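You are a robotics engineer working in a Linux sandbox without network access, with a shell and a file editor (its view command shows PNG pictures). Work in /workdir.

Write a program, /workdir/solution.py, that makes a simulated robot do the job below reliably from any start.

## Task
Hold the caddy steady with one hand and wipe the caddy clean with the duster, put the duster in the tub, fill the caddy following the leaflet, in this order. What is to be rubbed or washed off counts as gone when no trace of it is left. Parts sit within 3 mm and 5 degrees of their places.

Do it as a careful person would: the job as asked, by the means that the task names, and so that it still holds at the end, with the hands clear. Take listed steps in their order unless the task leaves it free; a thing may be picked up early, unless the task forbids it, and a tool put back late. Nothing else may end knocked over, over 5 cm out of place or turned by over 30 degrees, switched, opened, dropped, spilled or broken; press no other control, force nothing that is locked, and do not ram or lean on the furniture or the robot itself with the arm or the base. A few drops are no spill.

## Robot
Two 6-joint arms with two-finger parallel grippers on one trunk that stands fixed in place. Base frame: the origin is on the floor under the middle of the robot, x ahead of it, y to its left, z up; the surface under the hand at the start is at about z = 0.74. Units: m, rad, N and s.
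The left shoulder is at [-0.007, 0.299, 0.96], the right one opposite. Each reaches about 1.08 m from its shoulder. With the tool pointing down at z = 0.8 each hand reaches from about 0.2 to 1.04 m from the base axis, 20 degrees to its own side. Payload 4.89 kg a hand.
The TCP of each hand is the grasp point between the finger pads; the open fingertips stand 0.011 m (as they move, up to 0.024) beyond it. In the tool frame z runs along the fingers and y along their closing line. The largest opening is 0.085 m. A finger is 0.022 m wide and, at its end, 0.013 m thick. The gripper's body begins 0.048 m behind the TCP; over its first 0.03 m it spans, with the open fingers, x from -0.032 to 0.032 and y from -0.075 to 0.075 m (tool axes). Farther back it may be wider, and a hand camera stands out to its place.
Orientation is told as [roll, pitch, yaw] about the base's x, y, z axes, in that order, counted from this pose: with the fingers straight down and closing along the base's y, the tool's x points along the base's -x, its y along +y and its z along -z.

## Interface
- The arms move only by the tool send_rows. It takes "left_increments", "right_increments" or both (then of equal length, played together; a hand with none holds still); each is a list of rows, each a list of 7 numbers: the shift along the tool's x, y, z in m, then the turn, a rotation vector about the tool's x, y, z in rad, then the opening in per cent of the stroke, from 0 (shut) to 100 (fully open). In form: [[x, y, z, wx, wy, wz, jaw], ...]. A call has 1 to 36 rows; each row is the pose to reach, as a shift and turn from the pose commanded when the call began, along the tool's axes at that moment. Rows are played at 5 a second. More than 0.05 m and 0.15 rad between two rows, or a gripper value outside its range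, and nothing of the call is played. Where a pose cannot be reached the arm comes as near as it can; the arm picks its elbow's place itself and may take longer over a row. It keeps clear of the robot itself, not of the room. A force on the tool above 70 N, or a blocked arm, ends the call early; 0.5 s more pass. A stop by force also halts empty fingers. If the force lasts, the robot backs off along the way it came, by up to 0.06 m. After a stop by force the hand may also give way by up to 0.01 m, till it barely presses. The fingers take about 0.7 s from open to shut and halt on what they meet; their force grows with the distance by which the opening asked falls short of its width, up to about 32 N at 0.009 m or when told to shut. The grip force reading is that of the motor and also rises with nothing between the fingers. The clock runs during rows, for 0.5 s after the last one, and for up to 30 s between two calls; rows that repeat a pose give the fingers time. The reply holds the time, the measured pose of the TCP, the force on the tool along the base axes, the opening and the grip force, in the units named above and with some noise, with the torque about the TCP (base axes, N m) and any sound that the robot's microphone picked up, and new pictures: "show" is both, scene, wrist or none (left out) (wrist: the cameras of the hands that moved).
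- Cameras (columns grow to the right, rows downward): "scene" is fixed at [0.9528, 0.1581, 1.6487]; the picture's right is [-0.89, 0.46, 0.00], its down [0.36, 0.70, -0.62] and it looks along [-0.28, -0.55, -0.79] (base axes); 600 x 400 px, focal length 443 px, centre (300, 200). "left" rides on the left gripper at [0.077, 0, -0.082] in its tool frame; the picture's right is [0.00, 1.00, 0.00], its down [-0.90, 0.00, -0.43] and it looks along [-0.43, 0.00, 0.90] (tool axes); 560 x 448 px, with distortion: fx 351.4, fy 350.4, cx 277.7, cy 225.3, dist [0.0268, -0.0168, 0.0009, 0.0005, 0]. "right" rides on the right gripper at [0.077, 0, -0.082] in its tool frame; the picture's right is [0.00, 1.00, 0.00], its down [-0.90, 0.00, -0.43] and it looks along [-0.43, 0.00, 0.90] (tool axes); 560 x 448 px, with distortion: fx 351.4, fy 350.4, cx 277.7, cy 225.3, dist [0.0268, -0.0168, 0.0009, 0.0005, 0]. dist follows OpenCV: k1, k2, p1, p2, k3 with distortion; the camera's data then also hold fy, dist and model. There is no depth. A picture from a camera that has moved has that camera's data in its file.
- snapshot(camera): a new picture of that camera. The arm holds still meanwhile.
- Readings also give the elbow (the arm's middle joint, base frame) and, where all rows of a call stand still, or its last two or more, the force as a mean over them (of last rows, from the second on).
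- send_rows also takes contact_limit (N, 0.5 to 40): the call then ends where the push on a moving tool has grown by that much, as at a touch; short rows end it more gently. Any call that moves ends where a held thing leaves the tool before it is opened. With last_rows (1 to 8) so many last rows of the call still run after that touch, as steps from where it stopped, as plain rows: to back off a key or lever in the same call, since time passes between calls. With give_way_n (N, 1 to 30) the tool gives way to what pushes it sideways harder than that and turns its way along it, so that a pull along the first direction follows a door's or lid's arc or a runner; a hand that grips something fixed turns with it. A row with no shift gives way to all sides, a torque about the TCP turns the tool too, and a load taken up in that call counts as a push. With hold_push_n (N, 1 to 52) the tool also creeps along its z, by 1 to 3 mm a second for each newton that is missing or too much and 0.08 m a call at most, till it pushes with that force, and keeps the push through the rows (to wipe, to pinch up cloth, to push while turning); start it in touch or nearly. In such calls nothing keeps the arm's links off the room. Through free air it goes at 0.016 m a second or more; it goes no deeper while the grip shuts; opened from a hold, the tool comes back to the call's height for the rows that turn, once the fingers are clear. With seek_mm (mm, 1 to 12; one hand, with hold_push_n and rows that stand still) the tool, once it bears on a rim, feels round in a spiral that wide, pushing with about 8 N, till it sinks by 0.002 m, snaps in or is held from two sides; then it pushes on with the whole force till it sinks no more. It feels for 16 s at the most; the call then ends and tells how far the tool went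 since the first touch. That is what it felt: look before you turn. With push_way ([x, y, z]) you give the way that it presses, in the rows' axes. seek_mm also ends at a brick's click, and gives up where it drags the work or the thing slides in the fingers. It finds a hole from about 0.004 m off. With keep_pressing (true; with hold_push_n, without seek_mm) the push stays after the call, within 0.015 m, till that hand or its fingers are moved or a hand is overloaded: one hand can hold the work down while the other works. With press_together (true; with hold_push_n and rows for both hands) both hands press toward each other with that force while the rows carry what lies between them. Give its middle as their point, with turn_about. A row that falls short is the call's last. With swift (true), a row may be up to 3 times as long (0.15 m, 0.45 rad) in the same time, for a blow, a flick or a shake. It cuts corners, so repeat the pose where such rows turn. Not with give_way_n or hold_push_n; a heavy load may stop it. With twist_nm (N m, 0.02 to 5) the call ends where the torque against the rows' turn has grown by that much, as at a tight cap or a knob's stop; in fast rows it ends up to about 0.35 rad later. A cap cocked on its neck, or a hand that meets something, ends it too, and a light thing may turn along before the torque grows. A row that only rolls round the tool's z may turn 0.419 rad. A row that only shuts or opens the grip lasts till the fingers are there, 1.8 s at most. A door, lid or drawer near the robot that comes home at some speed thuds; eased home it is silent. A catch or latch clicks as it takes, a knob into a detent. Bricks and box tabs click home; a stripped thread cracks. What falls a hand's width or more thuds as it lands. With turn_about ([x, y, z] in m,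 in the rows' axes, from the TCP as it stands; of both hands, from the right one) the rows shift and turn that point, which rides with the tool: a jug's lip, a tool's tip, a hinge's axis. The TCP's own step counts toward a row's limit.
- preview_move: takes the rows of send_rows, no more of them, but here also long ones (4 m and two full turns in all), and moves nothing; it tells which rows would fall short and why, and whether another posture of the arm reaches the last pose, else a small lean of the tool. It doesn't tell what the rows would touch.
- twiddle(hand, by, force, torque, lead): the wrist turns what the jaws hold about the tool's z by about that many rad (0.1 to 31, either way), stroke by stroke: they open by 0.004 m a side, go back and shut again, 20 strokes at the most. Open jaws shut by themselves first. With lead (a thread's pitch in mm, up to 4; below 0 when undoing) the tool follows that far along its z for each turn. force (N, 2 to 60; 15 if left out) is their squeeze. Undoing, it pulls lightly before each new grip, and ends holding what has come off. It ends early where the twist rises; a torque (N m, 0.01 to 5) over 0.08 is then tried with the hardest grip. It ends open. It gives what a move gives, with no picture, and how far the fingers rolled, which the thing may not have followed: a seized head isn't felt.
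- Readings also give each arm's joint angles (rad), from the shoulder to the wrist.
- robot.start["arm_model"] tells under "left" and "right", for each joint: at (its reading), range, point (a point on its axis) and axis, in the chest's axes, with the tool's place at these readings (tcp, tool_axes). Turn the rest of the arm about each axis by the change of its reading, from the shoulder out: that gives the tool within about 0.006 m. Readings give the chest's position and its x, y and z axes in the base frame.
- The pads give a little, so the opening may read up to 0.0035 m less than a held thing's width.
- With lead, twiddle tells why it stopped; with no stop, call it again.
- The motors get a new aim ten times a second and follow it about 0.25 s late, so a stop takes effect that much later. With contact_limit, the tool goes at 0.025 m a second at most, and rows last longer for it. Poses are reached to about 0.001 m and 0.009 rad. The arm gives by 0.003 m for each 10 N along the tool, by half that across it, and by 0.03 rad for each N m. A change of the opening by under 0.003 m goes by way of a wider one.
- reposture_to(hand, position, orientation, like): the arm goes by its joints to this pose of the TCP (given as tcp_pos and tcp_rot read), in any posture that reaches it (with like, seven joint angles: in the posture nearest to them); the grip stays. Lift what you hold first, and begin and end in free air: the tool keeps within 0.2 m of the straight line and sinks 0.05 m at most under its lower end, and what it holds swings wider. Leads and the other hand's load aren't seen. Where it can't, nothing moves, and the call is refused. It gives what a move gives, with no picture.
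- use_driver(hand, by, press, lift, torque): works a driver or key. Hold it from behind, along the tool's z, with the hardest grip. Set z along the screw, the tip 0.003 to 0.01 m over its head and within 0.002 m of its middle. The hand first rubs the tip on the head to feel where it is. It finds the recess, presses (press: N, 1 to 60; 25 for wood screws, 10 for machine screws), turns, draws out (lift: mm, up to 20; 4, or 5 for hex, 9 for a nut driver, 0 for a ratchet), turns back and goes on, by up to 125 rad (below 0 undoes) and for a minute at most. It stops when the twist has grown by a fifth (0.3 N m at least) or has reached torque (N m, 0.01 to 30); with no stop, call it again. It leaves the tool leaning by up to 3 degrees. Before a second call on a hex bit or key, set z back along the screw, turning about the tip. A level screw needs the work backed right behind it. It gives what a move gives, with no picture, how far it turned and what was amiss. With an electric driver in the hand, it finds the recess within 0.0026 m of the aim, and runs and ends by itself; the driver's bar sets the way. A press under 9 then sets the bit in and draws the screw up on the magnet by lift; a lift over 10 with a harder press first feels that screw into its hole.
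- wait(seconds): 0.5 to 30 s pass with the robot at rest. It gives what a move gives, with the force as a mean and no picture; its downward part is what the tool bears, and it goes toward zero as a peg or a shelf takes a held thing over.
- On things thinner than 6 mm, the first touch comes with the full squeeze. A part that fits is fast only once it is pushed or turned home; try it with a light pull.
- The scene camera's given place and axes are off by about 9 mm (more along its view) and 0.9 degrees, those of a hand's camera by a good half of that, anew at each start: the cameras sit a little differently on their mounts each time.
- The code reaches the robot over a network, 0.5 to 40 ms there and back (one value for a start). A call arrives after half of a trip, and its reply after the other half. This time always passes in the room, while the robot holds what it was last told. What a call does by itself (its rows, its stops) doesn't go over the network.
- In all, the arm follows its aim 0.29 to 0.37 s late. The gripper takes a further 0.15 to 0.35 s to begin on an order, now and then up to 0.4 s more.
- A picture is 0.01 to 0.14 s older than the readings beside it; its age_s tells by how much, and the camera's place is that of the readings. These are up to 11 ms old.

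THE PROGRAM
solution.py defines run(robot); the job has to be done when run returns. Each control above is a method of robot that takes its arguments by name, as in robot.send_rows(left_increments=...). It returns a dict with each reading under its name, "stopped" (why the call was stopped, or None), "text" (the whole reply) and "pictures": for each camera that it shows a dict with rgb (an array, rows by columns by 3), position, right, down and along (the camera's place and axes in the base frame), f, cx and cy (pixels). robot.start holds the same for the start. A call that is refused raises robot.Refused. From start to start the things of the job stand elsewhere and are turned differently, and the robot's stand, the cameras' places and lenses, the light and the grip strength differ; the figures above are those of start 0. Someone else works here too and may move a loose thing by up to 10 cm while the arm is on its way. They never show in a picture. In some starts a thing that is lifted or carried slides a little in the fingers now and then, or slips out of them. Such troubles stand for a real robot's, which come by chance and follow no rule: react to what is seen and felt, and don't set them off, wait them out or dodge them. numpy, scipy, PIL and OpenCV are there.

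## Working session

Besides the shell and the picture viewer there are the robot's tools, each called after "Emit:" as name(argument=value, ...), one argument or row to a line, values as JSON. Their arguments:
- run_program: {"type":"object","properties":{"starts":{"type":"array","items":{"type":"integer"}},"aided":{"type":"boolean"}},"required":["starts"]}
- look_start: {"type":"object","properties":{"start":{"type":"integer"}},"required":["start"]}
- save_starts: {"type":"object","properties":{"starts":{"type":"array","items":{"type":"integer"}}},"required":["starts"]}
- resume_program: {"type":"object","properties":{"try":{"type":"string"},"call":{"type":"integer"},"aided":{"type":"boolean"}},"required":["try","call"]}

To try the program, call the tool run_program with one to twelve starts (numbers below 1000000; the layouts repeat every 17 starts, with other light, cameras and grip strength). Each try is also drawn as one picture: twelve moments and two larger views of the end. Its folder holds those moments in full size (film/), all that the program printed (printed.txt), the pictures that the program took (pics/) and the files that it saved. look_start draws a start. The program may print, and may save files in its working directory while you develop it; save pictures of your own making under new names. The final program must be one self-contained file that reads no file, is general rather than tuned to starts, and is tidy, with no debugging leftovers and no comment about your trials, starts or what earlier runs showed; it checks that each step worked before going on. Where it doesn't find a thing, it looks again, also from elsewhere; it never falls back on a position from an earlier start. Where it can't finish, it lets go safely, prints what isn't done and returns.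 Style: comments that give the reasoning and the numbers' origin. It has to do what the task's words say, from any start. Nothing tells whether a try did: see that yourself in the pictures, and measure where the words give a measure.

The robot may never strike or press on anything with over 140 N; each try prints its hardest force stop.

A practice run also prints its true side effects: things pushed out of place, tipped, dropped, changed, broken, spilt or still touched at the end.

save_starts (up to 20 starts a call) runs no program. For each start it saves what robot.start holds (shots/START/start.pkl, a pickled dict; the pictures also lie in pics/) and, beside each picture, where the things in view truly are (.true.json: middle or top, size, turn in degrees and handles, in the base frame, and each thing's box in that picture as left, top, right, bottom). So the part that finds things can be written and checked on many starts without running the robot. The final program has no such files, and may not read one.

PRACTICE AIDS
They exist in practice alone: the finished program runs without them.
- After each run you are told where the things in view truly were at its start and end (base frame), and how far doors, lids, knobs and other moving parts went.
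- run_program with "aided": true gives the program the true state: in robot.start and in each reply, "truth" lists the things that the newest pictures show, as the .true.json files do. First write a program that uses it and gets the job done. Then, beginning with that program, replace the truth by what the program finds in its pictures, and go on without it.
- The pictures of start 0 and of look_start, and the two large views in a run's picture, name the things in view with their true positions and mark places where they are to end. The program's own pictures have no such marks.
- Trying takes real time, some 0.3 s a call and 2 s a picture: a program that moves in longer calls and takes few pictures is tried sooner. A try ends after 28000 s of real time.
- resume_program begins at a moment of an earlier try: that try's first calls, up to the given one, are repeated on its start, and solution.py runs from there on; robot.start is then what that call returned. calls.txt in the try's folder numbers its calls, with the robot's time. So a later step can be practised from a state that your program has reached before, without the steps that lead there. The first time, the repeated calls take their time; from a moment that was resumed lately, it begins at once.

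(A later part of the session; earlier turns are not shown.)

```bash
cd /workdir; sed -n 1,340p p1_vision.py
```

```text
"""Wipe the tissue caddy, put the duster in the tub and fill the caddy.

The leaflet's steps are: two dividers into the slots of the front compartment,
the tissue pack into the rear one, the slotted lid over it, and last the pots:
seen from the front, green on the left, orange in the middle, purple on the right.

Things are found by matching their outlines in the hand cameras' pictures, after
each camera's mount has been calibrated on the caddy. Every thing is looked at
again just before it is gripped, in the hand, and after it has been set down.

A pose is a 4 x 4 matrix. A thing's frame has its origin in the middle of its
underside, y along its length and z up; the caddy's x points from front to rear.
Lengths are in m. Sizes were measured on the things with the hand cameras.
"""
from collections import namedtuple
from contextlib import contextmanager
from functools import partial
from itertools import chain, product, starmap

import cv2
import numpy as np
from scipy import fft, ndimage
from scipy.spatial.transform import Rotation

TABLE = 0.740           # height of the work surface, from the task
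TRAY_FLOOR = 0.005      # the trays' floors over the table
CADDY_FLOOR = 0.0035
RIM = 0.082             # the caddy's height
FRONT_WALL = -0.0625    # x of the caddy's soiled outer face
POCKET_X = -0.0306      # middle of the front compartment
REAR_X = 0.0317         # middle of the rear compartment
MIDDLE_WALL = 0.0011
SLOT_Y = 0.037
POCKET_Y = 0.0742       # half way between a divider and the end wall
ALOFT = TABLE + 0.123   # 13 mm over the tallest things, the sticks in the pots
PATCH_STEP = 0.002
UP = np.array([0.0, 0.0, 1.0])


# ------------------------------------------------------------------ geometry

def turn(vector):
    return Rotation.from_rotvec(vector).as_matrix()


def turn_of(matrix):
    return Rotation.from_matrix(matrix[:3, :3]).as_rotvec()


def pose(position=(0, 0, 0), axes=np.eye(3)):
    result = np.eye(4)
    result[:3, :3], result[:3, 3] = axes, position
    return result


def upright(x, y, z, yaw=0.0):
    return pose((x, y, z), turn(UP * yaw))


def shifted(frame, shift):
    return pose(frame[:3, 3] + shift, frame[:3, :3])


def inverse(frame):
    return np.linalg.inv(frame)


def apply(frame, points):
    return np.asarray(points) @ frame[:3, :3].T + frame[:3, 3]


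def yaw_of(frame):
    return np.arctan2(-frame[0, 1], frame[1, 1])


def wrap(angle, period=2 * np.pi):
    return (angle + period / 2) % period - period / 2


def length(vector):
    return float(np.linalg.norm(vector))


def unit(vector):
    return vector / length(vector)


def apart(a, b):
    """Level distance between two poses."""
    return length(a[:2, 3] - b[:2, 3])


def bearing(vector):
    return np.arctan2(vector[1], vector[0])


def lattice(boxes, count):
    """Points spread through boxes, each given by its lowest and highest corner."""
    steps = np.stack(np.meshgrid(*[np.linspace(0, 1, count)] * 3), -1).reshape(-1, 3)
    return np.vstack([low + steps * (high - low) for low, high in boxes])


def gap(points, frame, boxes):
    """The least distance from points to boxes that are given in a frame."""
    local = apply(inverse(frame), points)[:, None]
    outside = np.maximum(np.maximum(boxes[:, 0] - local, local - boxes[:, 1]), 0)
    return np.sqrt((outside ** 2).sum(2).min())


# -------------------------------------------------------------------- shapes

# Hue (degrees), its tolerance and the least saturation in the plane of
# log(red / green) and log(blue / green), counted from the table's grey.
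HUES = {'red': (-12, 22, 0.55), 'wood': (-66, 14, 0.3), 'orange': (-54, 16, 0.65),
        'teal': (163, 22, 0.14), 'green': (-137, 30, 0.35), 'purple': (58, 28, 0.3),
        'blue': (111, 13, 0.17)}

# An ink is a mix of red, green and blue that is higher inside an edge than outside it.
LIGHT, WHITE = (0.33, 0.33, 0.33), (1, 0, 0)
INKS = {'red': (1, -1, 0), 'wood': (1, 0, -1), 'orange': (1, -0.4, -0.6),
        'teal': (-1, 0.7, 0.5), 'green': (-0.7, 1, -0.3), 'purple': (0.4, -1, 0.6)}


def segment(a, b, outward, ink, spacing=0.005):
    """Edge samples, a row each: point, tangent, outward direction, ink."""
    a, b = np.array(a, float), np.array(b, float)
    count = max(2, round(length(b - a) / spacing))
    points = a + (b - a) * (np.arange(count)[:, None] + 0.5) / count
    return np.hstack([points, np.tile([*(b - a) / length(b - a), *outward, *ink], (count, 1))])


def arc(y, z, radius, start, end, side, ink):
    count = max(3, round(abs(end - start) * radius / 0.003))
    angle = start + (end - start) * (np.arange(count) + 0.5) / count
    c, s, o = np.cos(angle), np.sin(angle), np.zeros(count)
    return np.c_[radius * c, y + radius * s, o + z, -s, c, o, side * c, side * s, o,
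                 np.tile(ink, (count, 1))]


def rectangle(x0, x1, y, z, corner, side, ink, spacing=0.005):
    """A level rectangle without its corners; side is -1 for a hole."""
    return np.vstack([
        segment((x0, corner - y, z), (x0, y - corner, z), (-side, 0, 0), ink, spacing),
        segment((x1, corner - y, z), (x1, y - corner, z), (side, 0, 0), ink, spacing),
        segment((x0 + corner, -y, z), (x1 - corner, -y, z), (0, -side, 0), ink, spacing * 0.6),
        segment((x0 + corner, y, z), (x1 - corner, y, z), (0, side, 0), ink, spacing * 0.6)])


def oval(radius, y, z, side, ink):
    y -= radius
    return np.vstack([segment((-radius, -y, z), (-radius, y, z), (-side, 0, 0), ink),
                      segment((radius, -y, z), (radius, y, z), (side, 0, 0), ink),
                      arc(y, z, radius, 0, np.pi, side, ink),
                      arc(-y, z, radius, np.pi, 2 * np.pi, side, ink)])


def walls(x, y, height, thickness):
    """The boxes of four walls that reach out to x and y on either side."""
    return [((-x, -y, 0), (thickness - x, y, height)), ((x - thickness, -y, 0), (x, y, height)),
            ((-x, -y, 0), (x, thickness - y, height)), ((-x, y - thickness, 0), (x, y, height))]


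class Shape:
    """A thing's size, colour, height over the table at rest, and the edges of its top.

    `boxes` (lowest and highest corner of each) make up its body.
    """
    is_round = False

    def __init__(self, size, colour, foot, top, boxes=None):
        self.size, self.colour, self.foot, self.top = np.array(size), colour, foot, top
        self.height = size[2]
        self.boxes = np.array(boxes or [(self.size * (-0.5, -0.5, 0), self.size * (0.5, 0.5, 1))])
        self.corners = np.minimum(lattice(self.boxes, 2), self.size)
        self.points = lattice(self.boxes, 7)
        self.middle = UP * self.height / 2
        self.upturned = pose(2 * self.middle, turn((0, np.pi, 0)))

    def edges(self, eye):
        """The edges that show from a point given in the thing's frame."""
        return self.top


class Block(Shape):
    """A box whose level and upright edges are rounded by `radii`, with `marks` on its top."""

    def __init__(self, size, colour, foot, radii, marks=np.zeros((0, 12)), stand=0.0, boxes=None):
        x, y, z = np.array(size) * (0.5, 0.5, 1) - 0.3 * radii[0]
        self.radii, self.marks, self.stand = radii, marks, stand
        self.spacing = max(0.003, size[1] / 40)
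        super().__init__(size, colour, foot, np.vstack([
            rectangle(-x, x, y, z, radii[1], 1, INKS[colour], self.spacing), marks]), boxes)

    def edges(self, eye):
        """The marks and the outline: where the line of sight grazes a rounded edge."""
        found = [self.marks[self.marks[:, 2] < eye[2]]]
        for plane, k in (([1, 2], 0), ([0, 2], 1), ([0, 1], 2)):
            radius, corner = self.radii[::-1] if k == 2 else self.radii
            along = np.eye(3)[k] * (self.size[k] / 2 - corner - 0.002)
            for signs in product((1, -1), repeat=2):
                axis, outward = UP * self.height / 2, np.zeros(3)
                axis[plane] += (self.size[plane] / 2 - radius) * signs
                a, b = (eye - axis)[plane] * signs
                if (a > radius) != (b > radius) and along[k] > 0.002:
                    angle = np.arctan2(b, a) + np.sign(a - b) * np.arccos(radius / np.hypot(a, b))
                    outward[plane] = np.array([np.cos(angle), np.sin(angle)]) * signs
                    point = axis + radius * outward
                    found.append(segment(point - along, point + along, outward,
                                         INKS[self.colour], self.spacing))
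        found = np.vstack(found)
        # A stand hides the foot this far to either side of the middle.
        return found[(found[:, 2] > 0.002) | (np.abs(found[:, 1]) >= self.stand)]


class Tub(Block):
    def edges(self, eye):
        """Only the rim's part of the outline, for the walls taper."""
        found = super().edges(eye)
        return found[(found[:, 2] > self.height / 2) & (found[:, 5] == 0)]


class Pot(Shape):
    is_round = True
    RADIUS, BORE = 0.0255, 0.0231

    def __init__(self, colour):
        rim = [arc(0, 0.095, radius, 0, 2 * np.pi, side, INKS[colour])
               for radius, side in ((self.RADIUS, 1), (self.BORE, -1))]
        boxes = [((-x, -y, 0), (x, y, z)) for x, y, z in (
            (self.RADIUS, 0.01, 0.095), (0.01, self.RADIUS, 0.095), (0.019, 0.019, 0.105))]
        super().__init__((0.051, 0.051, 0.095), colour, TRAY_FLOOR, np.vstack(rim), boxes)

    def edges(self, eye):
        """The rim but for what the sticks hide, the two flanks and the foot's outline."""
        distance, ink = length(eye[:2]), INKS[self.colour]
        if distance < 1.3 * self.RADIUS:
            return self.top
        towards, spread = bearing(eye), np.arccos(self.RADIUS / distance)
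        steep = distance < 0.2 * (eye[2] - self.height)
        rim = steep | (self.top[:, :2] @ eye[:2] > -0.3 * self.RADIUS * distance)
        rim &= (eye[2] > self.height + 0.15 * distance) | (
            (self.top[:, :2] @ eye[:2] > 0.2 * self.RADIUS * distance)
            & ((self.top[:, :3] * self.top[:, 6:9]).sum(1) > 0))
        foot = (-spread, spread) if eye[2] > 0 else (spread, 2 * np.pi - spread)
        found = [self.top[rim], arc(0, 0.001, self.RADIUS, *(towards + np.array(foot)), 1, ink)]
        for angle in (towards - spread, towards + spread):
            out = np.array([np.cos(angle), np.sin(angle), 0])
            found.append(segment(out * self.RADIUS + UP * 0.004,
                                 out * self.RADIUS + UP * 0.092, out, ink, 0.004))
        return np.vstack(found)


CADDY = Shape((0.125, 0.224, RIM), None, 0.0, np.vstack([
    rectangle(-0.0625, 0.0625, 0.112, RIM, 0.008, 1, LIGHT),
    rectangle(-0.0597, -0.0015, 0.1092, RIM, 0.006, -1, LIGHT),
    rectangle(0.0036, 0.0597, 0.1092, RIM, 0.006, -1, LIGHT)]),
    walls(0.0625, 0.112, RIM, 0.0028) + [((-0.0015, -0.112, 0), (0.0036, 0.112, RIM))]
    + [((x, y - 0.0055, 0), (x + 0.004, y + 0.0055, 0.078))     # the ribs that form the slots
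       for x, y in product((-0.0597, -0.0055), (-SLOT_Y, SLOT_Y))])
TUB = Tub((0.142, 0.222, 0.054), 'red', 0.0, (0.002, 0.020), boxes=walls(0.071, 0.111, 0.054, 0.01))
DIVIDER = Block((0.005, 0.0565, 0.076), 'wood', TRAY_FLOOR, (0.0005, 0.0005), stand=0.019)
PACK = Block((0.0505, 0.1956, 0.066), 'teal', TRAY_FLOOR, (0.004, 0.004),
             oval(0.0114, 0.0711, 0.0662, 1, WHITE))
LID = Shape((0.060, 0.224, 0.015), 'wood', 0.0125, np.vstack([
    rectangle(-0.030, 0.030, 0.112, 0.015, 0.008, 1, INKS['wood']),
    oval(0.011, 0.071, 0.015, -1, INKS['wood'])]))
# The duster as it hangs from a pinch in its middle; it has no outline to be matched.
DUSTER = Shape((0.08, 0.08, 0.10), 'blue', 0.0, None)


class Thing:
    """A thing of the job and where it was last seen."""

    def __init__(self, name, shape):
        self.name, self.shape = name, shape
        self.pose = None
        self.inside = False     # it has been put into the caddy


# -------------------------------------------------------------------- vision

class View:
    """One picture with its camera, and the bodies (owner, pose, boxes) that stood in it."""

    def __init__(self, picture, mount=None, bodies=()):
        u, _, vt = np.linalg.svd(np.array([picture[k] for k in ('right', 'down', 'along')]).T)
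        self.camera, self.bodies = pose(picture['position'], u @ vt), bodies
        self.rough = mount is None      # the camera's mount has not been calibrated
        if not self.rough:
            self.camera = self.camera @ mount
        self.focal = np.array([picture['f'], picture.get('fy', picture['f'])])
        self.centre = np.array([picture['cx'], picture['cy']])
        self.lens = np.array(picture.get('dist', np.zeros(5)), float)
        rgb = np.asarray(picture['rgb'], np.float32)
        # White balance on the greys (table, caddy, wall), sought round the lamps' warm tint.
        logs = np.log(rgb[::4, ::4].reshape(-1, 3) + 4)
        logs = logs[(logs[:, 1] >= np.median(logs[:, 1])) & (logs.max(1) < np.log(250))]
        tints, tint = logs - logs[:, 1:2], np.array([0.08, 0.0, -0.18])
        for radius in (0.22, 0.12):
            grey = np.linalg.norm(tints - tint, axis=1) < radius
            if grey.sum() > 200:
                tint = np.median(tints[grey], axis=0)
        self.grey = float(np.exp(np.median(logs[grey, 1]))) if grey.any() else 130.0
        self.rgb = (rgb * np.exp(-tint)).astype(np.float32)
        logs = np.log(cv2.GaussianBlur(self.rgb, (0, 0), 0.7) + 4)
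        a, b = logs[..., 0] - logs[..., 1], logs[..., 2] - logs[..., 1]
        self.hue, self.saturation = np.degrees(np.arctan2(b, a)), np.hypot(a, b)

    def project(self, points, camera=None):
        local = apply(inverse(self.camera if camera is None else camera), points)
        # Points far out of view are kept where the lens model still holds.
        flat = np.clip(local[..., :2] / np.maximum(local[..., 2:], 0.005), -1.5, 1.5)
        x, y = flat[..., 0], flat[..., 1]
        r, (k1, k2, p1, p2, _) = x * x + y * y, self.lens
        gain = 1 + k1 * r + k2 * r * r
        bent = np.stack([x * gain + 2 * p1 * x * y + p2 * (r + 2 * x * x),
                         y * gain + p1 * (r + 2 * y * y) + 2 * p2 * x * y], -1)
        return bent * self.focal + self.centre

    def frames(self, pixels, margin=4):
        size = np.array(self.hue.shape[::-1])
        return ((pixels >= margin) & (pixels < size - 1 - margin)).all(-1)

    def shows(self, points, *ignored):
        """Which points are in the picture and behind no body but the things to be ignored."""
        free = self.frames(self.project(points))
        for owner, frame, boxes in self.bodies:
            if owner not in ignored:
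                eye = apply(inverse(frame), self.camera[:3, 3])
                rays = apply(inverse(frame), points) - eye + 1e-12
                # Where each ray crosses each box's faces; the boxes are grown by 1 mm.
                cuts = (boxes + [[-0.001], [0.001]] - eye) / rays[:, None, None]
                enter, leave = cuts.min(2).max(2), cuts.max(2).min(2)
                free &= ~((enter < leave) & (enter < 1) & (leave > 0)).any(1)
        return free

    def colour(self, name):
        """For each pixel, from 0 to 1, how well it has this colour."""
        hue, tolerance, least = HUES[name]
        off = np.abs(wrap(self.hue - hue, 360)) / tolerance
```

```bash
cd /workdir; sed -n 340,660p p1_vision.py
```

```text
        off = np.abs(wrap(self.hue - hue, 360)) / tolerance
        return (np.clip(3 - 2.5 * off, 0, 1) * np.clip(3 * self.saturation / least - 2, 0, 1)
                * (self.rgb.max(2) > 14))

    def flatten(self, image, grid):
        """The image at a grid of points in space, and which of them are in the picture."""
        pixels = self.project(grid).astype(np.float32)
        return cv2.remap(image.astype(np.float32), pixels, None, cv2.INTER_LINEAR,
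                         borderMode=cv2.BORDER_REPLICATE), self.frames(pixels)


def level_grid(middle, radius, z, step):
    ticks = np.arange(-radius, radius + step / 2, step)
    x, y = np.meshgrid(middle[0] + ticks, middle[1] + ticks)
    return np.dstack([x, y, np.full_like(x, z)])


def candidates(view, shape, z, middle, radius, count):
    """Upright poses at height z where the outline of the shape's top matches best.

    The picture is laid flat at the height of the top, so that the outline has its
    true size, and the direction of its gradient is correlated with the outline's.
    """
    step = 0.0025 if radius > 0.3 or shape.size[1] > 0.1 else 0.0015
    half = int(length(shape.size[:2]) / 2 / step) + 2
    grid = level_grid(middle, radius + half * step, z + shape.height, step)
    if shape.colour is None:    # the caddy's rim is a thin light line on grey
        flat, seen = view.flatten(np.log(view.rgb.mean(2) + 12) * (view.saturation < 0.3), grid)
        flat = np.minimum(cv2.morphologyEx(flat, cv2.MORPH_TOPHAT, np.ones((7, 7), np.uint8)), 0.3)
    else:
        strength = np.ptp(view.rgb, axis=2) / view.grey
        flat, seen = view.flatten(view.colour(shape.colour) * strength, grid)
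    flat = cv2.GaussianBlur(flat, (0, 0), 0.8)
    gradient = (cv2.Sobel(flat, cv2.CV_32F, 1, 0) + 1j * cv2.Sobel(flat, cv2.CV_32F, 0, 1)) / 8
    gradient *= seen / (np.abs(gradient) + 0.02)
    spectrum = fft.fft2(gradient.astype(np.complex64), [fft.next_fast_len(len(flat))] * 2)
    points, inward = shape.top[:, :2] @ (1, 1j) / step, -shape.top[:, 6:8] @ (1, 1j)
    inward[(shape.top[:, 9:] == WHITE).all(1)] *= -1    # white is a hole in the colour
    # The ends count as much as the sides, or the outline would slide along its length.
    end = np.abs(inward.imag) > np.abs(inward.real)
    inward /= 2 * np.where(end, end.sum(), (~end).sum())
    best, best_yaw = np.full(flat.shape, -1.0, np.float32), np.zeros(flat.shape)
    yaws = 1 if shape.is_round else int(np.pi * half / 2.5)
    for yaw in np.arange(yaws) * np.pi / yaws:
        kernel, turned = np.zeros_like(spectrum), (points * np.exp(1j * yaw)).round()
        np.add.at(kernel, (turned.imag.astype(int), turned.real.astype(int)),
                  inward * np.exp(1j * yaw))
        score = fft.ifft2(spectrum * fft.fft2(kernel).conj()).real[:len(flat), :len(flat)]
        best_yaw[score > best] = yaw
        best = np.maximum(best, score)
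    best[np.linalg.norm(grid[..., :2] - middle[:2], axis=2) > radius] = -1
    found = []
    for _ in range(count):
        v, u = np.unravel_index(best.argmax(), best.shape)
        if best[v, u] < 0.1:
            break
        found.append(upright(*grid[v, u, :2], z, best_yaw[v, u]))
        cv2.circle(best, (int(u), int(v)), int(0.02 / step), -1, -1)
    return found


def find_edges(view, camera, edges, frame, reach, any_ground):
    """Seek each edge sample across its direction, up to `reach` pixels from where it should be.

    With `any_ground`, every change of colour counts, though less than one in the edge's ink.
    Returns the pixels found, the directions searched, and which samples were found.
    """
    points = apply(frame, edges[:, :3])
    pixels = view.project(points, camera)
    tangent = view.project(points + 1e-3 * edges[:, 3:6] @ frame[:3, :3].T, camera) - pixels
    tangent /= np.linalg.norm(tangent, axis=1, keepdims=True) + 1e-9
    outward = view.project(points + 1e-2 * edges[:, 6:9] @ frame[:3, :3].T, camera) - pixels
    normal = tangent[:, ::-1] * (-1, 1)
    normal *= np.where((normal * outward).sum(1) < 0, -1, 1)[:, None]
    across, along = np.arange(-reach - 2.5, reach + 2.6, 0.5), np.arange(-2, 3) * 1.2
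    probes = (pixels[:, None, None] + normal[:, None, None] * across[:, None, None]
              + tangent[:, None, None] * along[:, None]).reshape(len(edges), -1, 2)
    profile = cv2.remap(view.rgb, probes.astype(np.float32), None, cv2.INTER_CUBIC,
                        borderMode=cv2.BORDER_REPLICATE)
    profile = profile.reshape(len(edges), len(across), len(along), 3).mean(2)
    change = -2 * ndimage.gaussian_filter1d(profile, 1.3, axis=1, order=1)
    slope = (change * edges[:, None, 9:]).sum(2)
    if any_ground:
        slope = np.maximum(slope, 0.3 * np.linalg.norm(change, axis=2))
    contrast = slope / (profile.max(2).mean(1, keepdims=True) + 15)
    peak = (slope > np.roll(slope, 1, 1)) & (slope >= np.roll(slope, -1, 1))
    # A fall of 1.2 % a pixel stands clear of the grain; near and strong edges are preferred.
    worth = (peak & (np.abs(across) <= reach) & (contrast > 0.012)) * np.minimum(contrast, 0.12)
    worth = worth * np.exp(-(across / reach) ** 2)
    rows, i = np.arange(len(edges)), worth.argmax(1).clip(1, len(across) - 2)
    a, b, c = slope[rows, i - 1], slope[rows, i], slope[rows, i + 1]
    offset = across[i] + np.clip(0.25 * (a - c) / np.minimum(a - 2 * b + c, -1e-9), -0.5, 0.5)
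    return pixels + normal * offset[:, None], normal, worth[rows, i] > 0


class Fit:
    """A thing's pose as fitted to its edges in one or more views.

    `slack` is how far the pose may be off along and about the axes of `pivot`, or else
    the room's axes (standard deviations; 0 holds it). With `mount_slack` the camera's
    mount is fitted too, beginning from the edges at the `seeds`, one pose for each view.
    `support` is the share of the edge samples in view that lie on an edge of the picture
    (a geometric mean over the edges' directions, so that ends count as much as sides),
    `share` that of all samples that are in view, and `worth` joins them with the colour.
    """

    def __init__(self, views, thing, guess, slack, pivot=None, reach=10,
                 mount_slack=(0,) * 6, seeds=None, any_ground=False):
        pivot = pose(apply(guess, thing.shape.middle)) if pivot is None else pivot
        slack = np.array([*slack, *mount_slack], float)
        free, state = np.flatnonzero(slack), np.zeros(12)

        def unpack(values):
            return (pivot @ pose(values[:3], turn(values[3:6])) @ inverse(pivot) @ guess,
                    pose(values[6:9], turn(values[9:])))

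        def misses(values):
            frame, mount = unpack(values)
            return [((view.project(apply(frame, points), view.camera @ mount) - pixels)
                     * normal).sum(1) for view, (points, pixels, normal) in zip(views, matches)]

        for reach in [r for r in (24, 16, 10, 6, 4) if r <= reach] + [3, 2, 2]:
            frame, mount = unpack(state)
            matches, tallies = [], []
            for view, seed in zip(views, seeds or [frame] * len(views)):
                camera = view.camera @ mount
                edges = thing.shape.edges((inverse(seed) @ camera)[:3, 3])
                showing = view.shows(apply(seed, edges[:, :3]), thing)
                pixels, normal, found = find_edges(view, camera, edges, seed, reach, any_ground)
                found &= showing
                matches.append((edges[found, :3], pixels[found], normal[found]))
                ways = np.abs(edges[:, 3:6]).argmax(1)
                tallies.append((np.bincount(ways[showing], minlength=3), ways[found]))
            scale = 20 if seeds else max(0.5, reach / 4)
            for _ in range(3):      # Gauss-Newton with Cauchy weights against stray edges
                miss = np.concatenate(misses(state))
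                jacobian = np.array([(np.concatenate(misses(state + 1e-6 * np.eye(12)[i])) - miss)
                                     / 1e-6 for i in free]).T
                weight = 1 / (1 + (miss / scale) ** 2)
                stiffness = jacobian.T * weight @ jacobian + np.diag(slack[free] ** -2)
                state[free] -= np.linalg.solve(
                    stiffness, jacobian.T @ (weight * miss) + state[free] / slack[free] ** 2)
            seeds = None
        self.pose, self.mount = unpack(state)
        supports = []
        for view, miss, (shown, ways) in zip(views, misses(state), tallies):
            # A pixel, or from close by the 0.4 mm to which the shapes are known.
            distance = length(apply(self.pose, UP * thing.shape.height) - view.camera[:3, 3])
            good = np.bincount(ways[np.abs(miss) < max(1, 0.0004 * view.focal[0] / distance)],
                               minlength=3)
            shares = good[shown >= 6] / shown[shown >= 6]
            supports.append(shares.prod() ** (1 / len(shares)) if len(shares) else 0.0)
        self.support = np.mean(supports)
        self.share = sum(shown) / len(edges)
        self.colour = colour_share(views[-1], thing, self.pose)
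        self.worth = self.support * min(1.0, self.share / 0.25) * min(1.0, self.colour + 0.4)
        # How well the edges pin the position down, for a pixel of noise on each.
        self.spread = np.sqrt(np.diag(np.linalg.inv(stiffness))[free < 3].max(initial=0))


def colour_share(view, thing, frame):
    """How much of the top's border has the thing's colour."""
    shape = thing.shape
    edges = shape.top[(shape.top[:, 9:] != WHITE).any(1)]
    points = apply(frame, edges[:, :3] - 0.0012 * edges[:, 6:9])
    u, v = view.project(points[view.shows(points, thing)]).round().astype(int).T
    match = view.colour(shape.colour) if shape.colour else view.saturation < 0.25
    return float(match[v, u].mean()) if len(u) else 0.0


def measure(view, thing, guess):
    """Fit a thing whose tilt is known.

    Its height is left open if the camera is not calibrated, or if the thing
    does not fit at the height guessed: it may have left its tray for the table.
    """
    if view.rough:
        return Fit([view], thing, guess, (0.01, 0.01, 0.005, 0.01, 0.01, 0.1))
    fit = Fit([view], thing, guess, (0.01, 0.01, 0, 0, 0, 0.1))
    if fit.worth < 0.7 and thing.shape.foot:
        free = Fit([view], thing, guess, (0.01, 0.01, 0.005, 0, 0, 0.1))
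        if free.worth > fit.worth + 0.1:
            return free
    return fit


def detect(view, thing, middle, radius, count):
    """Fits of the thing, standing upright within `radius` of `middle`, the best first."""
    # From close by, a mount that is 5 mm off changes the outline's size too much for one height.
    rises = (0, -0.005, 0.005) if view.rough and radius < 0.2 else (0,)
    fits = []
    for rise in rises:
        z = TABLE + thing.shape.foot + rise
        for guess in candidates(view, thing.shape, z, middle, radius, count):
            # An outline is the same both ways round: the front faces the robot, as it did.
            yaw = bearing(guess[:3, 3]) if thing.pose is None else yaw_of(thing.pose)
            if not thing.shape.is_round:
                yaw += wrap(yaw_of(guess) - yaw, np.pi)
            fits.append(measure(view, thing, upright(*guess[:3, 3], yaw)))
    return sorted(fits, key=lambda fit: -fit.worth)


def patches(view, thing, middle, radius):
    """A grid on the table, a mask of the thing's colour on it, and its whole patches' outlines.

    Wood and orange also show on other parts, and on the floor, which runs out of view.
    """
    grid = level_grid(middle, radius, TABLE, PATCH_STEP)
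    flat, seen = view.flatten(view.colour(thing.shape.colour), grid)
    mask = whole = (flat > 0.3) & seen
    if thing.shape.colour in ('wood', 'orange'):
        unlike = [owner for owner, _, _ in view.bodies
                  if owner and owner.shape in (CADDY, TUB, PACK)]
        mask[mask] = view.shows(grid[mask], thing, *unlike)
        mask = ndimage.binary_opening(mask, np.ones((2, 2)))
        whole = mask & ~ndimage.binary_propagation(mask & ~ndimage.binary_erosion(seen), mask=mask)
    contours, _ = cv2.findContours(whole.astype(np.uint8), cv2.RETR_EXTERNAL, cv2.CHAIN_APPROX_NONE)
    return grid, mask, [cv2.convexHull(contour) for contour in contours
                        if cv2.contourArea(contour) * PATCH_STEP ** 2 > 0.0002]


def likely_spots(view, thing, middle, radius):
    """The middles of the two largest patches that may be the thing, 3 cm over the table."""
    grid, _, outlines = patches(view, thing, middle, radius)
    largest = 4 * np.sort(thing.shape.size)[1:].prod() / PATCH_STEP ** 2
    outlines = sorted((each for each in outlines if cv2.contourArea(each) < largest),
                      key=cv2.contourArea)[:-3:-1]
    spots = [grid[tuple(np.int32(cv2.minAreaRect(outline)[0])[::-1])] for outline in outlines]
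    eye = view.camera[:3, 3]
    return [spot + (eye - spot) * 0.03 / (eye[2] - TABLE) for spot in spots]


def silhouette_poses(views, thing, middle):
    """Poses near a point whose silhouettes cover the thing's patches best, the best first.

    Random poses are scored in all views, and ever fewer of the best climb on by random steps.
    """
    shape, random, maps = thing.shape, np.random.default_rng(0), []
    for view in views:
        grid, mask, outlines = patches(view, thing, middle, 0.12 + shape.size.max() / 2)
        # Another colour speaks against the thing, but hardly where the thing could be hidden.
        open_ground = view.shows(grid.reshape(-1, 3), thing).reshape(mask.shape)
        worth = np.where(mask, 0.2, np.where(open_ground, -1, -0.1))
        for outline in outlines:
            cv2.fillConvexPoly(worth, outline, 1)
        maps.append((view.camera[:3, 3], worth))

    def score(centres, turns):
        corners = (shape.corners - shape.middle) @ turns.transpose(0, 2, 1)
        lowest = corners[..., 2].min(1)
        centres[:, 2] = np.clip(centres[:, 2], TABLE - lowest, ALOFT - lowest)
        totals = np.zeros(len(centres))
        for eye, worth in maps:
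            rays = corners + centres[:, None] - eye
            spots = eye + rays * (TABLE - eye[2]) / np.minimum(rays[..., 2:], -0.02)
            for i, cells in enumerate((spots - grid[0, 0])[..., :2] / PATCH_STEP):
                outline = cv2.convexHull(cells.round().astype(np.int32))
                mask = cv2.fillConvexPoly(np.zeros(worth.shape, np.uint8), outline, 1)
                totals[i] += worth[mask > 0].sum()
        return totals

    centres = middle + random.normal(0, 0.025, (1500, 3))
    turns = Rotation.from_quat(random.normal(size=(1500, 4))).as_matrix()
    totals = score(centres, turns)
    for count, step in np.geomspace((300, 0.008), (16, 0.0006), 90):
        best = np.argsort(-totals)[:round(count)]
        centres, turns, totals = centres[best], turns[best], totals[best]
        moved = centres + random.normal(0, step, centres.shape)
        turned = turn(random.normal(0, 30 * step, centres.shape)) @ turns
        new = score(moved, turned)
        better = new > totals
        centres[better], turns[better], totals[better] = moved[better], turned[better], new[better]
    return [pose(centres[i], turns[i]) @ pose(-shape.middle) for i in np.argsort(-totals)
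            if totals[i] > 0]


def sticks_show(views, pot, frame):
    """Above 0 if the top of a pot at this pose shows sticks, below 0 if it is plain.

    Across sticks the brightness ripples by 4 to 20 %, across an underside or the table by 2 %.
    """
    top, vote = apply(frame, UP * 0.1), 0.0
    for view in views:
        sight = unit(view.camera[:3, 3] - top)
        grid = (top + np.linspace(-0.002, 0.002, 3)[:, None, None] * frame[:3, 2]
                + np.linspace(-0.018, 0.018, 37)[:, None] * unit(np.cross(frame[:3, 2], sight)))
        if view.shows(grid.reshape(-1, 3), pot).mean() > 0.8:
            profile = view.flatten(np.log(view.rgb.mean(2) + 15), grid)[0].mean(0)
            fine, coarse = (ndimage.gaussian_filter1d(profile, blur) for blur in (0.6, 2.5))
            ripple = min(np.median(np.abs(fine - coarse)), 0.1)
            vote += (ripple - 0.03) * max(0, frame[:3, 2] @ sight + 0.3)
    return vote


def any_attitude(views, thing, middle):
    """The best fit of a thing that may stand, lean or lie, though not on its head."""
    def refine(frame):
        for reach in (6, 10):
            fit = Fit(views, thing, frame, (0.005,) * 3 + (0.1,) * 3, reach=reach, any_ground=True)
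            frame = fit.pose
            yield fit

    def ends(frame):
        return [twin for twin in (frame, frame @ thing.shape.upturned) if twin[2, 2] > -0.5]

    def best(frames):
        return max(chain(*map(refine, frames)), key=lambda fit: fit.support, default=None)

    fit = best(chain(*map(ends, silhouette_poses(views, thing, middle)[::3])))
    if fit and thing.shape.is_round:    # its outline hardly tells a pot's top from its foot
        fit = best([max(ends(fit.pose), key=partial(sticks_show, views, thing))])
    return fit
```

```bash
cd /workdir; cp p1_vision.py my/p1_d.py; cp p2_arm.py my/p2_d.py; cp p3_job.py my/p3_d.py; nproc; for d in runs/023_start* runs/031_start*; do echo $d $(grep '^\[' $d/log.txt | tail -1 | cut -c1-30); done; grep -n "Setback\|DROP\|Not done" runs/031_start54/log.txt | head -40
```

```text
2
runs/023_start17 [ 559.2 1938s c271] end
runs/023_start18 [ 594.0 1956s c274] end
runs/023_start20 [ 581.0 2016s c273] end
runs/023_start22 [ 588.8 1950s c277] end
runs/023_start23 [ 610.1 1909s c281] end
runs/023_start26 [ 745.6 2220s c322] end
runs/023_start29 [ 595.3 2022s c279] end
runs/023_start33 [ 573.2 2035s c292] end
runs/031_start52 [17857.4 27994s c18832] repl
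runs/031_start53 [ 961.3 2034s c384] end
runs/031_start54 [1465.0 4282s c455] end
runs/031_start55 [3169.6 4513s c1153] end
runs/031_start56 [ 845.4 1864s c346] end
runs/031_start57 [16151.7 27997s c17939] repl
runs/031_start58 [1146.4 2730s c446] end
runs/031_start59 [4061.3 5831s c1286] end
runs/031_start61 [ 866.7 2559s c352] end
runs/031_start62 [2155.6 3621s c861] end
runs/031_start67 [3384.7 4922s c1175] end
runs/031_start68 [1406.7 3209s c509] end
79:[ 189.7  459s c82] DROP divider 11 20
81:Setback: the divider slipped out of the right hand
106:[ 273.6  908s c108] DROP orange pot 5 23
108:Setback: the orange pot slipped out of the left hand
126:Setback: the orange pot is not where it was
142:Setback: the orange pot is not where it was
157:Setback: the orange pot is not where it was
172:Setback: the orange pot is not where it was
173:Not done: step divider
183:[ 472.7 2331s c151] DROP divider 10 27
185:Setback: the divider slipped out of the left hand
300:[ 786.4 2799s c265] DROP purple pot 4 19
302:Setback: the purple pot slipped out of the right hand
363:Setback: the left arm was stopped: out of reach
375:Setback: the left arm was stopped: out of reach
387:Setback: the left arm was stopped: out of reach
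399:Setback: the left arm was stopped: out of reach
411:Setback: the left arm was stopped: out of reach
423:Setback: the left arm was stopped: out of reach
424:Not done: step orange pot
439:[1320.2 4160s c391] DROP green pot 16 25
441:Setback: the green pot slipped out of the right hand
```

```bash
cd /workdir; sed -n 100,175p runs/031_start54/log.txt | cut -c1-220; echo ....; sed -n 296,376p runs/031_start54/log.txt | cut -c1-220
```

```text
[ 231.0  885s c102]   plan orange pot left w51 lean 3>3 tip [ 0.  0. 80.] to (731.0 525.2 740.0 | 0.0 0.0 -1.3) False
[ 231.0  885s c102] take orange pot left 
[ 266.7  903s c104]   fit v39 recognise orange pot (888.5 63.8 745.0 | 0.0 0.0 -3.5) d (-0.5 -0.5 0.0 | 0.0 0.0 -2.2) sup 0.74 sh 1.00 col 0.85 w 0.74 sp 0.13
[ 270.3  905s c106]   feel False err [ 0.2 -0.8  0.8] F [-0.4, 0.6, -0.6]
[ 272.3  907s c107]   grip 0 0.0508 36.9
[ 273.6  908s c108] set_down left 
[ 273.6  908s c108] DROP orange pot 5 23
[ 273.6  910s c109]   reply send_rows None ['heard']
Setback: the orange pot slipped out of the left hand
[ 277.8  911s c110] locate caddy
[ 277.8  911s c110] confirm caddy 
[ 280.3  915s c112]   fit v40 recognise caddy (747.9 259.0 740.0 | 0.0 0.0 -1.6) d (-0.0 0.1 0.0 | 0.0 0.0 -0.1) sup 0.88 sh 0.99 col 1.00 w 0.88 sp 0.09
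[ 280.3  916s c112]   fit v40 stayed caddy (747.9 259.0 740.0 | 0.0 0.0 -1.6) d (0.0 0.0 0.0 | 0.0 0.0 -0.0) sup 0.94 sh 0.99 col 1.00 w 0.94 sp 0.08
[ 280.3  916s c112] locate divider
[ 280.3  916s c112] confirm divider 
[ 283.3  920s c114]   fit v41 recognise divider (811.0 137.1 742.2 | 0.9 -76.7 141.4) d (0.3 0.6 -2.0 | 0.5 -0.0 0.0) sup 0.11 sh 1.00 col 0.00 w 0.04 sp 1.89
[ 283.3  928s c114]   sight v41 divider
[ 286.7  940s c116]   sight v42 divider
[ 302.5 1016s c123] STUDY 43 divider [0.811 0.107 0.77 ] (array([0.815, 0.105, 0.752]), array([ 0.55, -0.81,  0.2 ]), np.float64(1.0)) [([0.962, 0.016, 0.783], 0), ([0.816, 0.106, 0.752], 79)]
[ 302.5 1021s c123]   plan divider None
[ 302.5 1350s c123]   plan divider None
[ 302.5 1384s c123]   plan orange pot left w51 lean 0>0 tip [-0.  0. 40.] to (731.0 525.2 740.0 | 0.0 0.0 -1.3) False
[ 302.5 1384s c123] take orange pot left 
[ 337.8 1400s c125]   fit v46 recognise orange pot (833.4 201.4 862.8 | -0.1 -0.1 -1.3) d (-3.7 0.6 0.0 | -0.0 0.0 -0.0) sup 0.00 sh 1.00 col 0.00 w 0.00 sp 0.32
[ 337.8 1401s c125]   fit v46 recognise orange pot (833.5 201.4 862.7 | -0.1 -0.1 -1.3) d (-3.7 0.5 -0.1 | -0.0 0.0 -0.0) sup 0.00 sh 1.00 col 0.00 w 0.00 sp 4.79
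[ 337.8 1405s c125]   sight v46 orange pot
Setback: the orange pot is not where it was
[ 337.8 1405s c125] locate caddy
[ 337.8 1405s c125] confirm caddy 
[ 341.2 1409s c127]   fit v47 recognise caddy (747.8 258.8 740.0 | 0.0 0.0 -1.6) d (-0.1 -0.2 0.0 | 0.0 0.0 0.0) sup 0.87 sh 0.97 col 1.00 w 0.87 sp 0.09
[ 341.2 1410s c127]   fit v47 stayed caddy (747.8 258.9 740.0 | 0.0 0.0 -1.7) d (0.0 0.0 -0.0 | 0.0 0.0 -0.0) sup 0.95 sh 0.97 col 1.00 w 0.95 sp 0.08
[ 341.2 1410s c127] locate divider
[ 341.2 1410s c127] confirm divider 
[ 344.1 1414s c129]   fit v48 recognise divider (794.3 136.1 745.4 | 15.8 -77.7 107.9) d (0.6 0.2 0.0 | 0.0 0.2 0.3) sup 1.00 sh 0.97 col 0.82 w 1.00 sp 1.31
[ 344.1 1419s c129]   plan divider None
[ 344.1 1701s c129]   plan divider None
[ 344.1 1735s c129]   plan orange pot left w51 lean 12>12 tip [-2.  0. 80.] to (731.0 525.2 740.0 | 0.0 0.0 -1.3) False
[ 344.1 1735s c129] take orange pot left 
[ 344.1 1747s c130]   reply send_rows None ['left hand out of reach, approached as fa']
[ 376.6 1749s c131]   fit v49 recognise orange pot (834.6 201.3 862.8 | -0.1 -0.1 -1.3) d (-2.5 0.5 0.0 | -0.0 0.0 -0.0) sup 0.11 sh 1.00 col 0.24 w 0.07 sp 0.28
[ 376.6 1750s c131]   fit v49 recognise orange pot (834.7 201.3 862.8 | -0.1 -0.1 -1.3) d (-2.4 0.5 -0.0 | 0.0 -0.0 0.0) sup 0.11 sh 1.00 col 0.24 w 0.07 sp 3.19
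[ 376.6 1753s c131]   sight v49 orange pot
Setback: the orange pot is not where it was
[ 376.6 1753s c131] locate caddy
[ 376.6 1753s c131] confirm caddy 
[ 379.9 1758s c133]   fit v50 recognise caddy (747.6 258.9 740.0 | 0.0 0.0 -1.6) d (-0.2 0.0 -0.0 | 0.0 0.0 0.0) sup 0.89 sh 0.96 col 1.00 w 0.89 sp 0.09
[ 379.9 1759s c133]   fit v50 stayed caddy (747.6 258.9 740.0 | 0.0 0.0 -1.7) d (0.0 0.0 0.0 | 0.0 0.0 -0.0) sup 0.96 sh 0.96 col 1.00 w 0.96 sp 0.09
[ 379.9 1759s c133] locate divider
[ 379.9 1759s c133] confirm divider 
[ 383.0 1762s c135]   fit v51 recognise divider (794.0 136.2 745.6 | 15.2 -77.9 108.4) d (0.8 0.3 0.0 | 0.0 0.0 0.5) sup 1.00 sh 0.97 col 0.81 w 1.00 sp 1.31
[ 383.0 1766s c135]   plan divider None
[ 383.0 2003s c135]   plan divider None
[ 383.0 2028s c135]   plan orange pot left w51 lean 12>12 tip [ 2.  0. 80.] to (731.0 525.2 740.0 | 0.0 0.0 -1.3) False
[ 383.0 2028s c135] take orange pot left 
[ 415.9 2042s c137]   fit v52 recognise orange pot (840.1 202.3 862.8 | -0.1 -0.1 -1.3) d (2.9 1.6 -0.0 | 0.0 -0.0 0.0) sup 0.00 sh 1.00 col 0.00 w 0.00 sp 1.88
[ 415.9 2042s c137]   fit v52 recognise orange pot (838.0 197.4 864.6 | -0.1 -0.1 -1.3) d (1.0 -3.3 1.7 | 0.0 -0.0 0.0) sup 0.00 sh 1.00 col 0.07 w 0.00 sp 3.96
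[ 415.9 2044s c137]   sight v52 orange pot
Setback: the orange pot is not where it was
[ 415.9 2044s c137] locate caddy
[ 415.9 2044s c137] confirm caddy 
[ 420.1 2047s c139]   fit v53 recognise caddy (747.4 258.7 740.0 | 0.0 0.0 -1.6) d (-0.2 -0.2 0.0 | 0.0 0.0 0.0) sup 0.88 sh 0.96 col 1.00 w 0.88 sp 0.09
[ 420.1 2048s c139]   fit v53 stayed caddy (747.5 258.7 740.0 | 0.0 0.0 -1.7) d (0.0 0.0 0.0 | 0.0 0.0 -0.0) sup 0.96 sh 0.96 col 1.00 w 0.96 sp 0.08
[ 420.1 2048s c139] locate divider
[ 420.1 2048s c139] confirm divider 
[ 422.9 2050s c141]   fit v54 recognise divider (794.2 136.3 745.5 | 16.2 -77.7 107.4) d (0.7 -0.2 0.1 | 0.0 0.2 0.2) sup 1.00 sh 0.97 col 0.86 w 1.00 sp 1.32
[ 422.9 2051s c141]   plan divider None
[ 422.9 2275s c141]   plan divider None
[ 422.9 2298s c141]   plan orange pot left w51 lean 27>27 tip [ 4.  0. 81.] to (731.0 525.2 740.0 | 0.0 0.0 -1.3) False
[ 422.9 2298s c141] take orange pot left 
[ 456.4 2313s c143]   fit v55 recognise orange pot (831.5 205.3 862.8 | -0.1 -0.1 -1.2) d (-5.8 4.4 0.0 | 0.0 -0.0 0.1) sup 0.14 sh 1.00 col 0.22 w 0.09 sp 0.27
[ 456.4 2313s c143]   fit v55 recognise orange pot (828.5 202.1 867.5 | -0.1 -0.1 -1.3) d (-8.7 1.2 4.7 | -0.0 0.0 -0.0) sup 0.07 sh 1.00 col 0.21 w 0.04 sp 0.81
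[ 456.4 2315s c143]   sight v55 orange pot
Setback: the orange pot is not where it was
Not done: step divider
[ 456.4 2315s c143] locate divider
[ 456.4 2315s c143] confirm divider 
....
[ 779.5 2794s c261]   fit v81 recognise purple pot (884.4 -23.2 745.0 | 0.0 0.0 0.6) d (0.4 0.2 0.0 | 0.0 0.0 1.9) sup 0.91 sh 1.00 col 0.74 w 0.91 sp 0.12
[ 783.1 2796s c263]   feel False err [-0.4  0.5 -0.2] F [0.3, -0.1, 0.1]
[ 785.1 2798s c264]   grip 0 0.0508 36.0
[ 786.4 2799s c265] insert right 
[ 786.4 2799s c265] DROP purple pot 4 19
[ 786.4 2800s c266]   reply send_rows None ['heard']
Setback: the purple pot slipped out of the right hand
[ 790.2 2801s c267] locate caddy
[ 790.2 2801s c267] confirm caddy 
[ 800.8 2808s c271]   fit v82 recognise caddy (747.4 259.0 740.0 | 0.0 0.0 -1.5) d (-0.2 0.4 0.0 | 0.0 0.0 0.0) sup 0.98 sh 0.50 col 1.00 w 0.98 sp 0.15
[ 800.8 2809s c271]   fit v82 stayed caddy (747.4 259.0 740.0 | 0.0 0.0 -1.5) d (0.0 -0.0 0.0 | 0.0 0.0 -0.0) sup 0.97 sh 0.50 col 1.00 w 0.97 sp 0.15
[ 800.8 2809s c271] locate purple pot
[ 800.8 2809s c271] confirm purple pot 
[ 810.6 2815s c274]   fit v83 recognise purple pot (838.0 -48.0 981.6 | -0.1 0.1 -1.3) d (0.0 0.0 0.0 | -0.0 0.0 0.0) sup 0.00 sh 1.00 col 0.00 w 0.00 sp 10.00
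[ 810.6 2816s c274]   fit v83 recognise purple pot (838.0 -48.0 981.6 | -0.1 0.1 -1.3) d (0.0 0.0 0.0 | -0.0 0.0 0.0) sup 0.00 sh 1.00 col 0.00 w 0.00 sp 10.00
[ 810.6 2816s c274]   sight v83 purple pot
[ 813.4 2819s c276]   sight v84 purple pot
[ 827.5 2858s c283] STUDY 85 purple pot [ 0.889 -0.064  0.77 ] (array([ 0.888, -0.06 ,  0.768]), array([ 0.6 , -0.8 ,  0.01]), np.float64(0.86)) [([0.89, -0.064, 0.771], 90)]
[ 827.5 2863s c283]   plan purple pot None
[ 827.5 2945s c283]   plan purple pot left w51 lean 3>2 tip [-8.  0.  7.] to (788.4 -11.3 770.5 | 28.7 -90.0 0.0) False
[ 827.5 2945s c283] take purple pot left 
[ 870.8 2965s c288]   fit v88 recognise purple pot (858.7 -23.1 771.1 | 179.7 -89.6 -52.6) d (3.3 1.3 0.7 | 0.4 -1.1 -0.0) sup 0.83 sh 0.81 col 0.57 w 0.80 sp 0.42
[ 874.4 2967s c290]   feel False err [ 0.6 -0.2 -0.1] F [-0.2, -0.3, -0.6]
[ 876.6 2969s c291]   grip 0 0.0499 36.5
[ 877.9 2970s c292] set_down left 
[ 896.0 2982s c297]   feel False err [-0.1  0.3  0.2] F [0.3, -0.7, -0.1]
[ 897.3 2983s c298]   grip 0.065 0.0647 0.0
[ 898.8 2984s c299] locate purple pot
[ 898.8 2984s c299] confirm purple pot 
[ 912.2 2993s c303]   fit v89 recognise purple pot (788.2 -11.4 769.1 | 1.3 -89.9 27.6) d (-1.4 0.0 0.2 | 0.1 0.1 -0.0) sup 0.89 sh 1.00 col 0.53 w 0.83 sp 1.06
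[ 912.2 2997s c303]   plan purple pot right w51 lean 48>42 tip [-5.  0. 82.] to (714.9 185.6 743.5 | 0.0 0.0 178.5) True
[ 912.2 2997s c303] take purple pot right 
[ 918.8 3001s c305]   fit v90 recognise purple pot (788.9 -9.7 770.6 | -179.9 -90.0 -150.9) d (0.1 1.2 -1.4 | 0.5 -0.0 -0.0) sup 0.88 sh 1.00 col 0.83 w 0.88 sp 0.64
[ 922.4 3003s c307]   feel False err [ 0.3  0.1 -0.8] F [0.1, 0.1, -0.3]
[ 924.4 3005s c308]   grip 0 0.0499 36.8
[ 925.7 3006s c309] insert right 
[ 933.9 3014s c312]   truth toothpick pot off [0. 0. 5.] yaw -125.0 tilt 0
[ 933.9 3014s c312]   fit v91 fit purple pot (715.1 185.4 981.2 | -0.3 0.3 178.3) d (-0.5 -0.3 0.0 | 0.0 0.3 0.0) sup 0.99 sh 0.88 col 1.00 w 0.99 sp 0.21
[ 933.9 3014s c312]   fit v91 stayed caddy (749.9 257.7 740.0 | 0.0 0.0 -1.1) d (2.6 -1.2 0.0 | 0.0 0.0 0.4) sup 0.78 sh 0.08 col 1.00 w 0.25 sp 0.61
[ 933.9 3014s c312]   hold (-59.1 -0.3 77.8 | -180.0 41.7 180.0) True
[ 943.4 3021s c315]   feel False err [ 0.5 -0.1  0.4] F [0.7, 0.0, -0.7]
[ 944.5 3023s c317]   truth toothpick pot off [ 0. -1.  5.] yaw -125.0 tilt 1
[ 944.5 3024s c317]   fit v92 fit purple pot (719.3 183.9 834.0 | -0.1 0.5 178.7) d (-0.8 -0.0 -0.2 | 0.0 0.6 0.0) sup 0.99 sh 0.88 col 1.00 w 0.99 sp 0.19
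[ 944.5 3024s c317]   fit v92 stayed caddy (750.6 257.6 740.0 | 0.0 0.0 -1.7) d (0.6 -0.0 0.0 | 0.0 0.0 -0.6) sup 1.00 sh 0.04 col 1.00 w 0.16 sp 2.00
[ 944.5 3024s c317]   hold (-58.6 -0.3 78.5 | -180.0 41.1 180.0) True
[ 950.0 3029s c321]   feel False err [-0.4 -0.3  0.1] F [0.6, 0.3, -0.5]
[ 954.0 3031s c322]   feel False err [ 0.1  0.7 -0.3] F [0.1, 0.3, 0.3]
[ 956.1 3033s c324]   grip 0.057999999999999996 0.0581 0.1
[ 971.9 3043s c329]   fit v93 recognise caddy (747.6 259.1 740.0 | 0.0 0.0 -1.5) d (-3.0 1.4 0.0 | 0.0 0.0 0.1) sup 0.82 sh 0.48 col 0.77 w 0.82 sp 0.11
[ 971.9 3044s c329]   fit v93 stayed caddy (747.6 259.1 740.0 | 0.0 0.0 -1.6) d (0.1 -0.0 0.0 | 0.0 0.0 -0.0) sup 0.98 sh 0.48 col 0.76 w 0.98 sp 0.11
[ 971.9 3044s c329]   fit v93 <genexpr> purple pot (714.7 183.8 743.5 | 0.0 0.0 -1.6) d (-0.3 -2.0 0.0 | 0.0 0.0 -0.0) sup 0.95 sh 0.92 col 1.00 w 0.95 sp 0.12
[ 971.9 3044s c329]   fit v93 <genexpr> purple pot (717.5 184.6 743.5 | 0.0 0.0 -1.6) d (-0.5 -1.2 0.0 | 0.0 0.0 -0.0) sup 0.60 sh 0.94 col 0.57 w 0.58 sp 0.15
[ 971.9 3045s c329]   fit v93 <genexpr> purple pot (714.7 183.8 743.5 | 0.0 0.0 -1.6) d (2.7 -1.9 0.0 | 0.0 0.0 -0.0) sup 0.95 sh 0.92 col 1.00 w 0.95 sp 0.12
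[ 971.9 3045s c329]   fit v93 <genexpr> purple pot (717.4 184.7 743.5 | 0.0 0.0 -1.6) d (2.5 -5.0 0.0 | 0.0 0.0 -0.0) sup 0.59 sh 0.94 col 0.55 w 0.56 sp 0.15
[ 971.9 3045s c329]   fit v93 <genexpr> purple pot (714.7 183.8 743.5 | 0.0 0.0 -1.6) d (-0.4 2.0 0.0 | 0.0 0.0 0.0) sup 0.95 sh 0.92 col 1.00 w 0.95 sp 0.12
[ 971.9 3045s c329]   check purple pot True [-0.3 -2.  -0. ]
[ 971.9 3045s c329] locate orange pot
[ 971.9 3045s c329] confirm orange pot 
[ 975.4 3048s c331]   fit v94 recognise orange pot (829.4 194.1 862.8 | -0.1 -0.1 -1.3) d (-7.6 -6.8 -0.0 | 0.0 -0.0 0.0) sup 0.12 sh 1.00 col 0.09 w 0.06 sp 0.42
[ 975.4 3048s c331]   fit v94 recognise orange pot (829.4 194.1 862.5 | -0.1 -0.1 -1.3) d (-7.6 -6.8 -0.3 | -0.0 0.0 -0.0) sup 0.10 sh 1.00 col 0.11 w 0.05 sp 3.90
[ 975.4 3049s c331]   sight v94 orange pot
[ 978.3 3053s c333]   sight v95 orange pot
[ 992.9 3102s c340] STUDY 96 orange pot [0.846 0.206 0.77 ] (array([0.847, 0.204, 0.764]), array([ 0.34,  0.94, -0.01]), np.float64(0.83)) [([0.849, 0.209, 0.765], 90)]
[ 992.9 3109s c340]   plan orange pot None
[ 992.9 3270s c340]   plan orange pot left w51 lean 31>26 tip [-7.  0. 84.] to (794.2 -35.2 770.5 | -1.3 -90.0 0.0) False
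[ 992.9 3270s c340] take orange pot left 
[ 992.9 3287s c341]   reply send_rows None ['left hand out of reach, approached as fa']
Setback: the left arm was stopped: out of reach
[1026.0 3287s c341] locate caddy
[1026.0 3287s c341] confirm caddy 
[1032.3 3294s c344]   fit v99 recognise caddy (747.8 258.8 740.0 | 0.0 0.0 -1.5) d (0.2 -0.3 0.0 | 0.0 0.0 0.1) sup 0.81 sh 0.47 col 1.00 w 0.81 sp 0.13
[1032.3 3295s c344]   fit v99 stayed caddy (747.8 258.8 740.0 | 0.0 0.0 -1.5) d (0.0 0.0 0.0 | 0.0 0.0 -0.0) sup 0.98 sh 0.47 col 1.00 w 0.98 sp 0.12
[1032.3 3295s c344] locate orange pot
[1032.3 3295s c344] confirm orange pot 
[1035.0 3299s c346]   fit v100 recognise orange pot (830.3 159.7 766.0 | -97.1 -74.9 -13.7) d (1.5 -0.7 -0.2 | -0.7 -1.0 0.0) sup 0.83 sh 0.88 col 0.83 w 0.83 sp 0.74
[1035.0 3304s c346]   plan orange pot None
[1035.0 3396s c346]   plan orange pot left w51 lean 33>29 tip [-7.  0. 84.] to (794.2 -35.2 770.5 | -1.3 -90.0 0.0) False
[1035.0 3396s c346] take orange pot left 
[1035.0 3412s c347]   reply send_rows None ['left hand out of reach, approached as fa']
Setback: the left arm was stopped: out of reach
[1069.9 3412s c347] locate caddy
```

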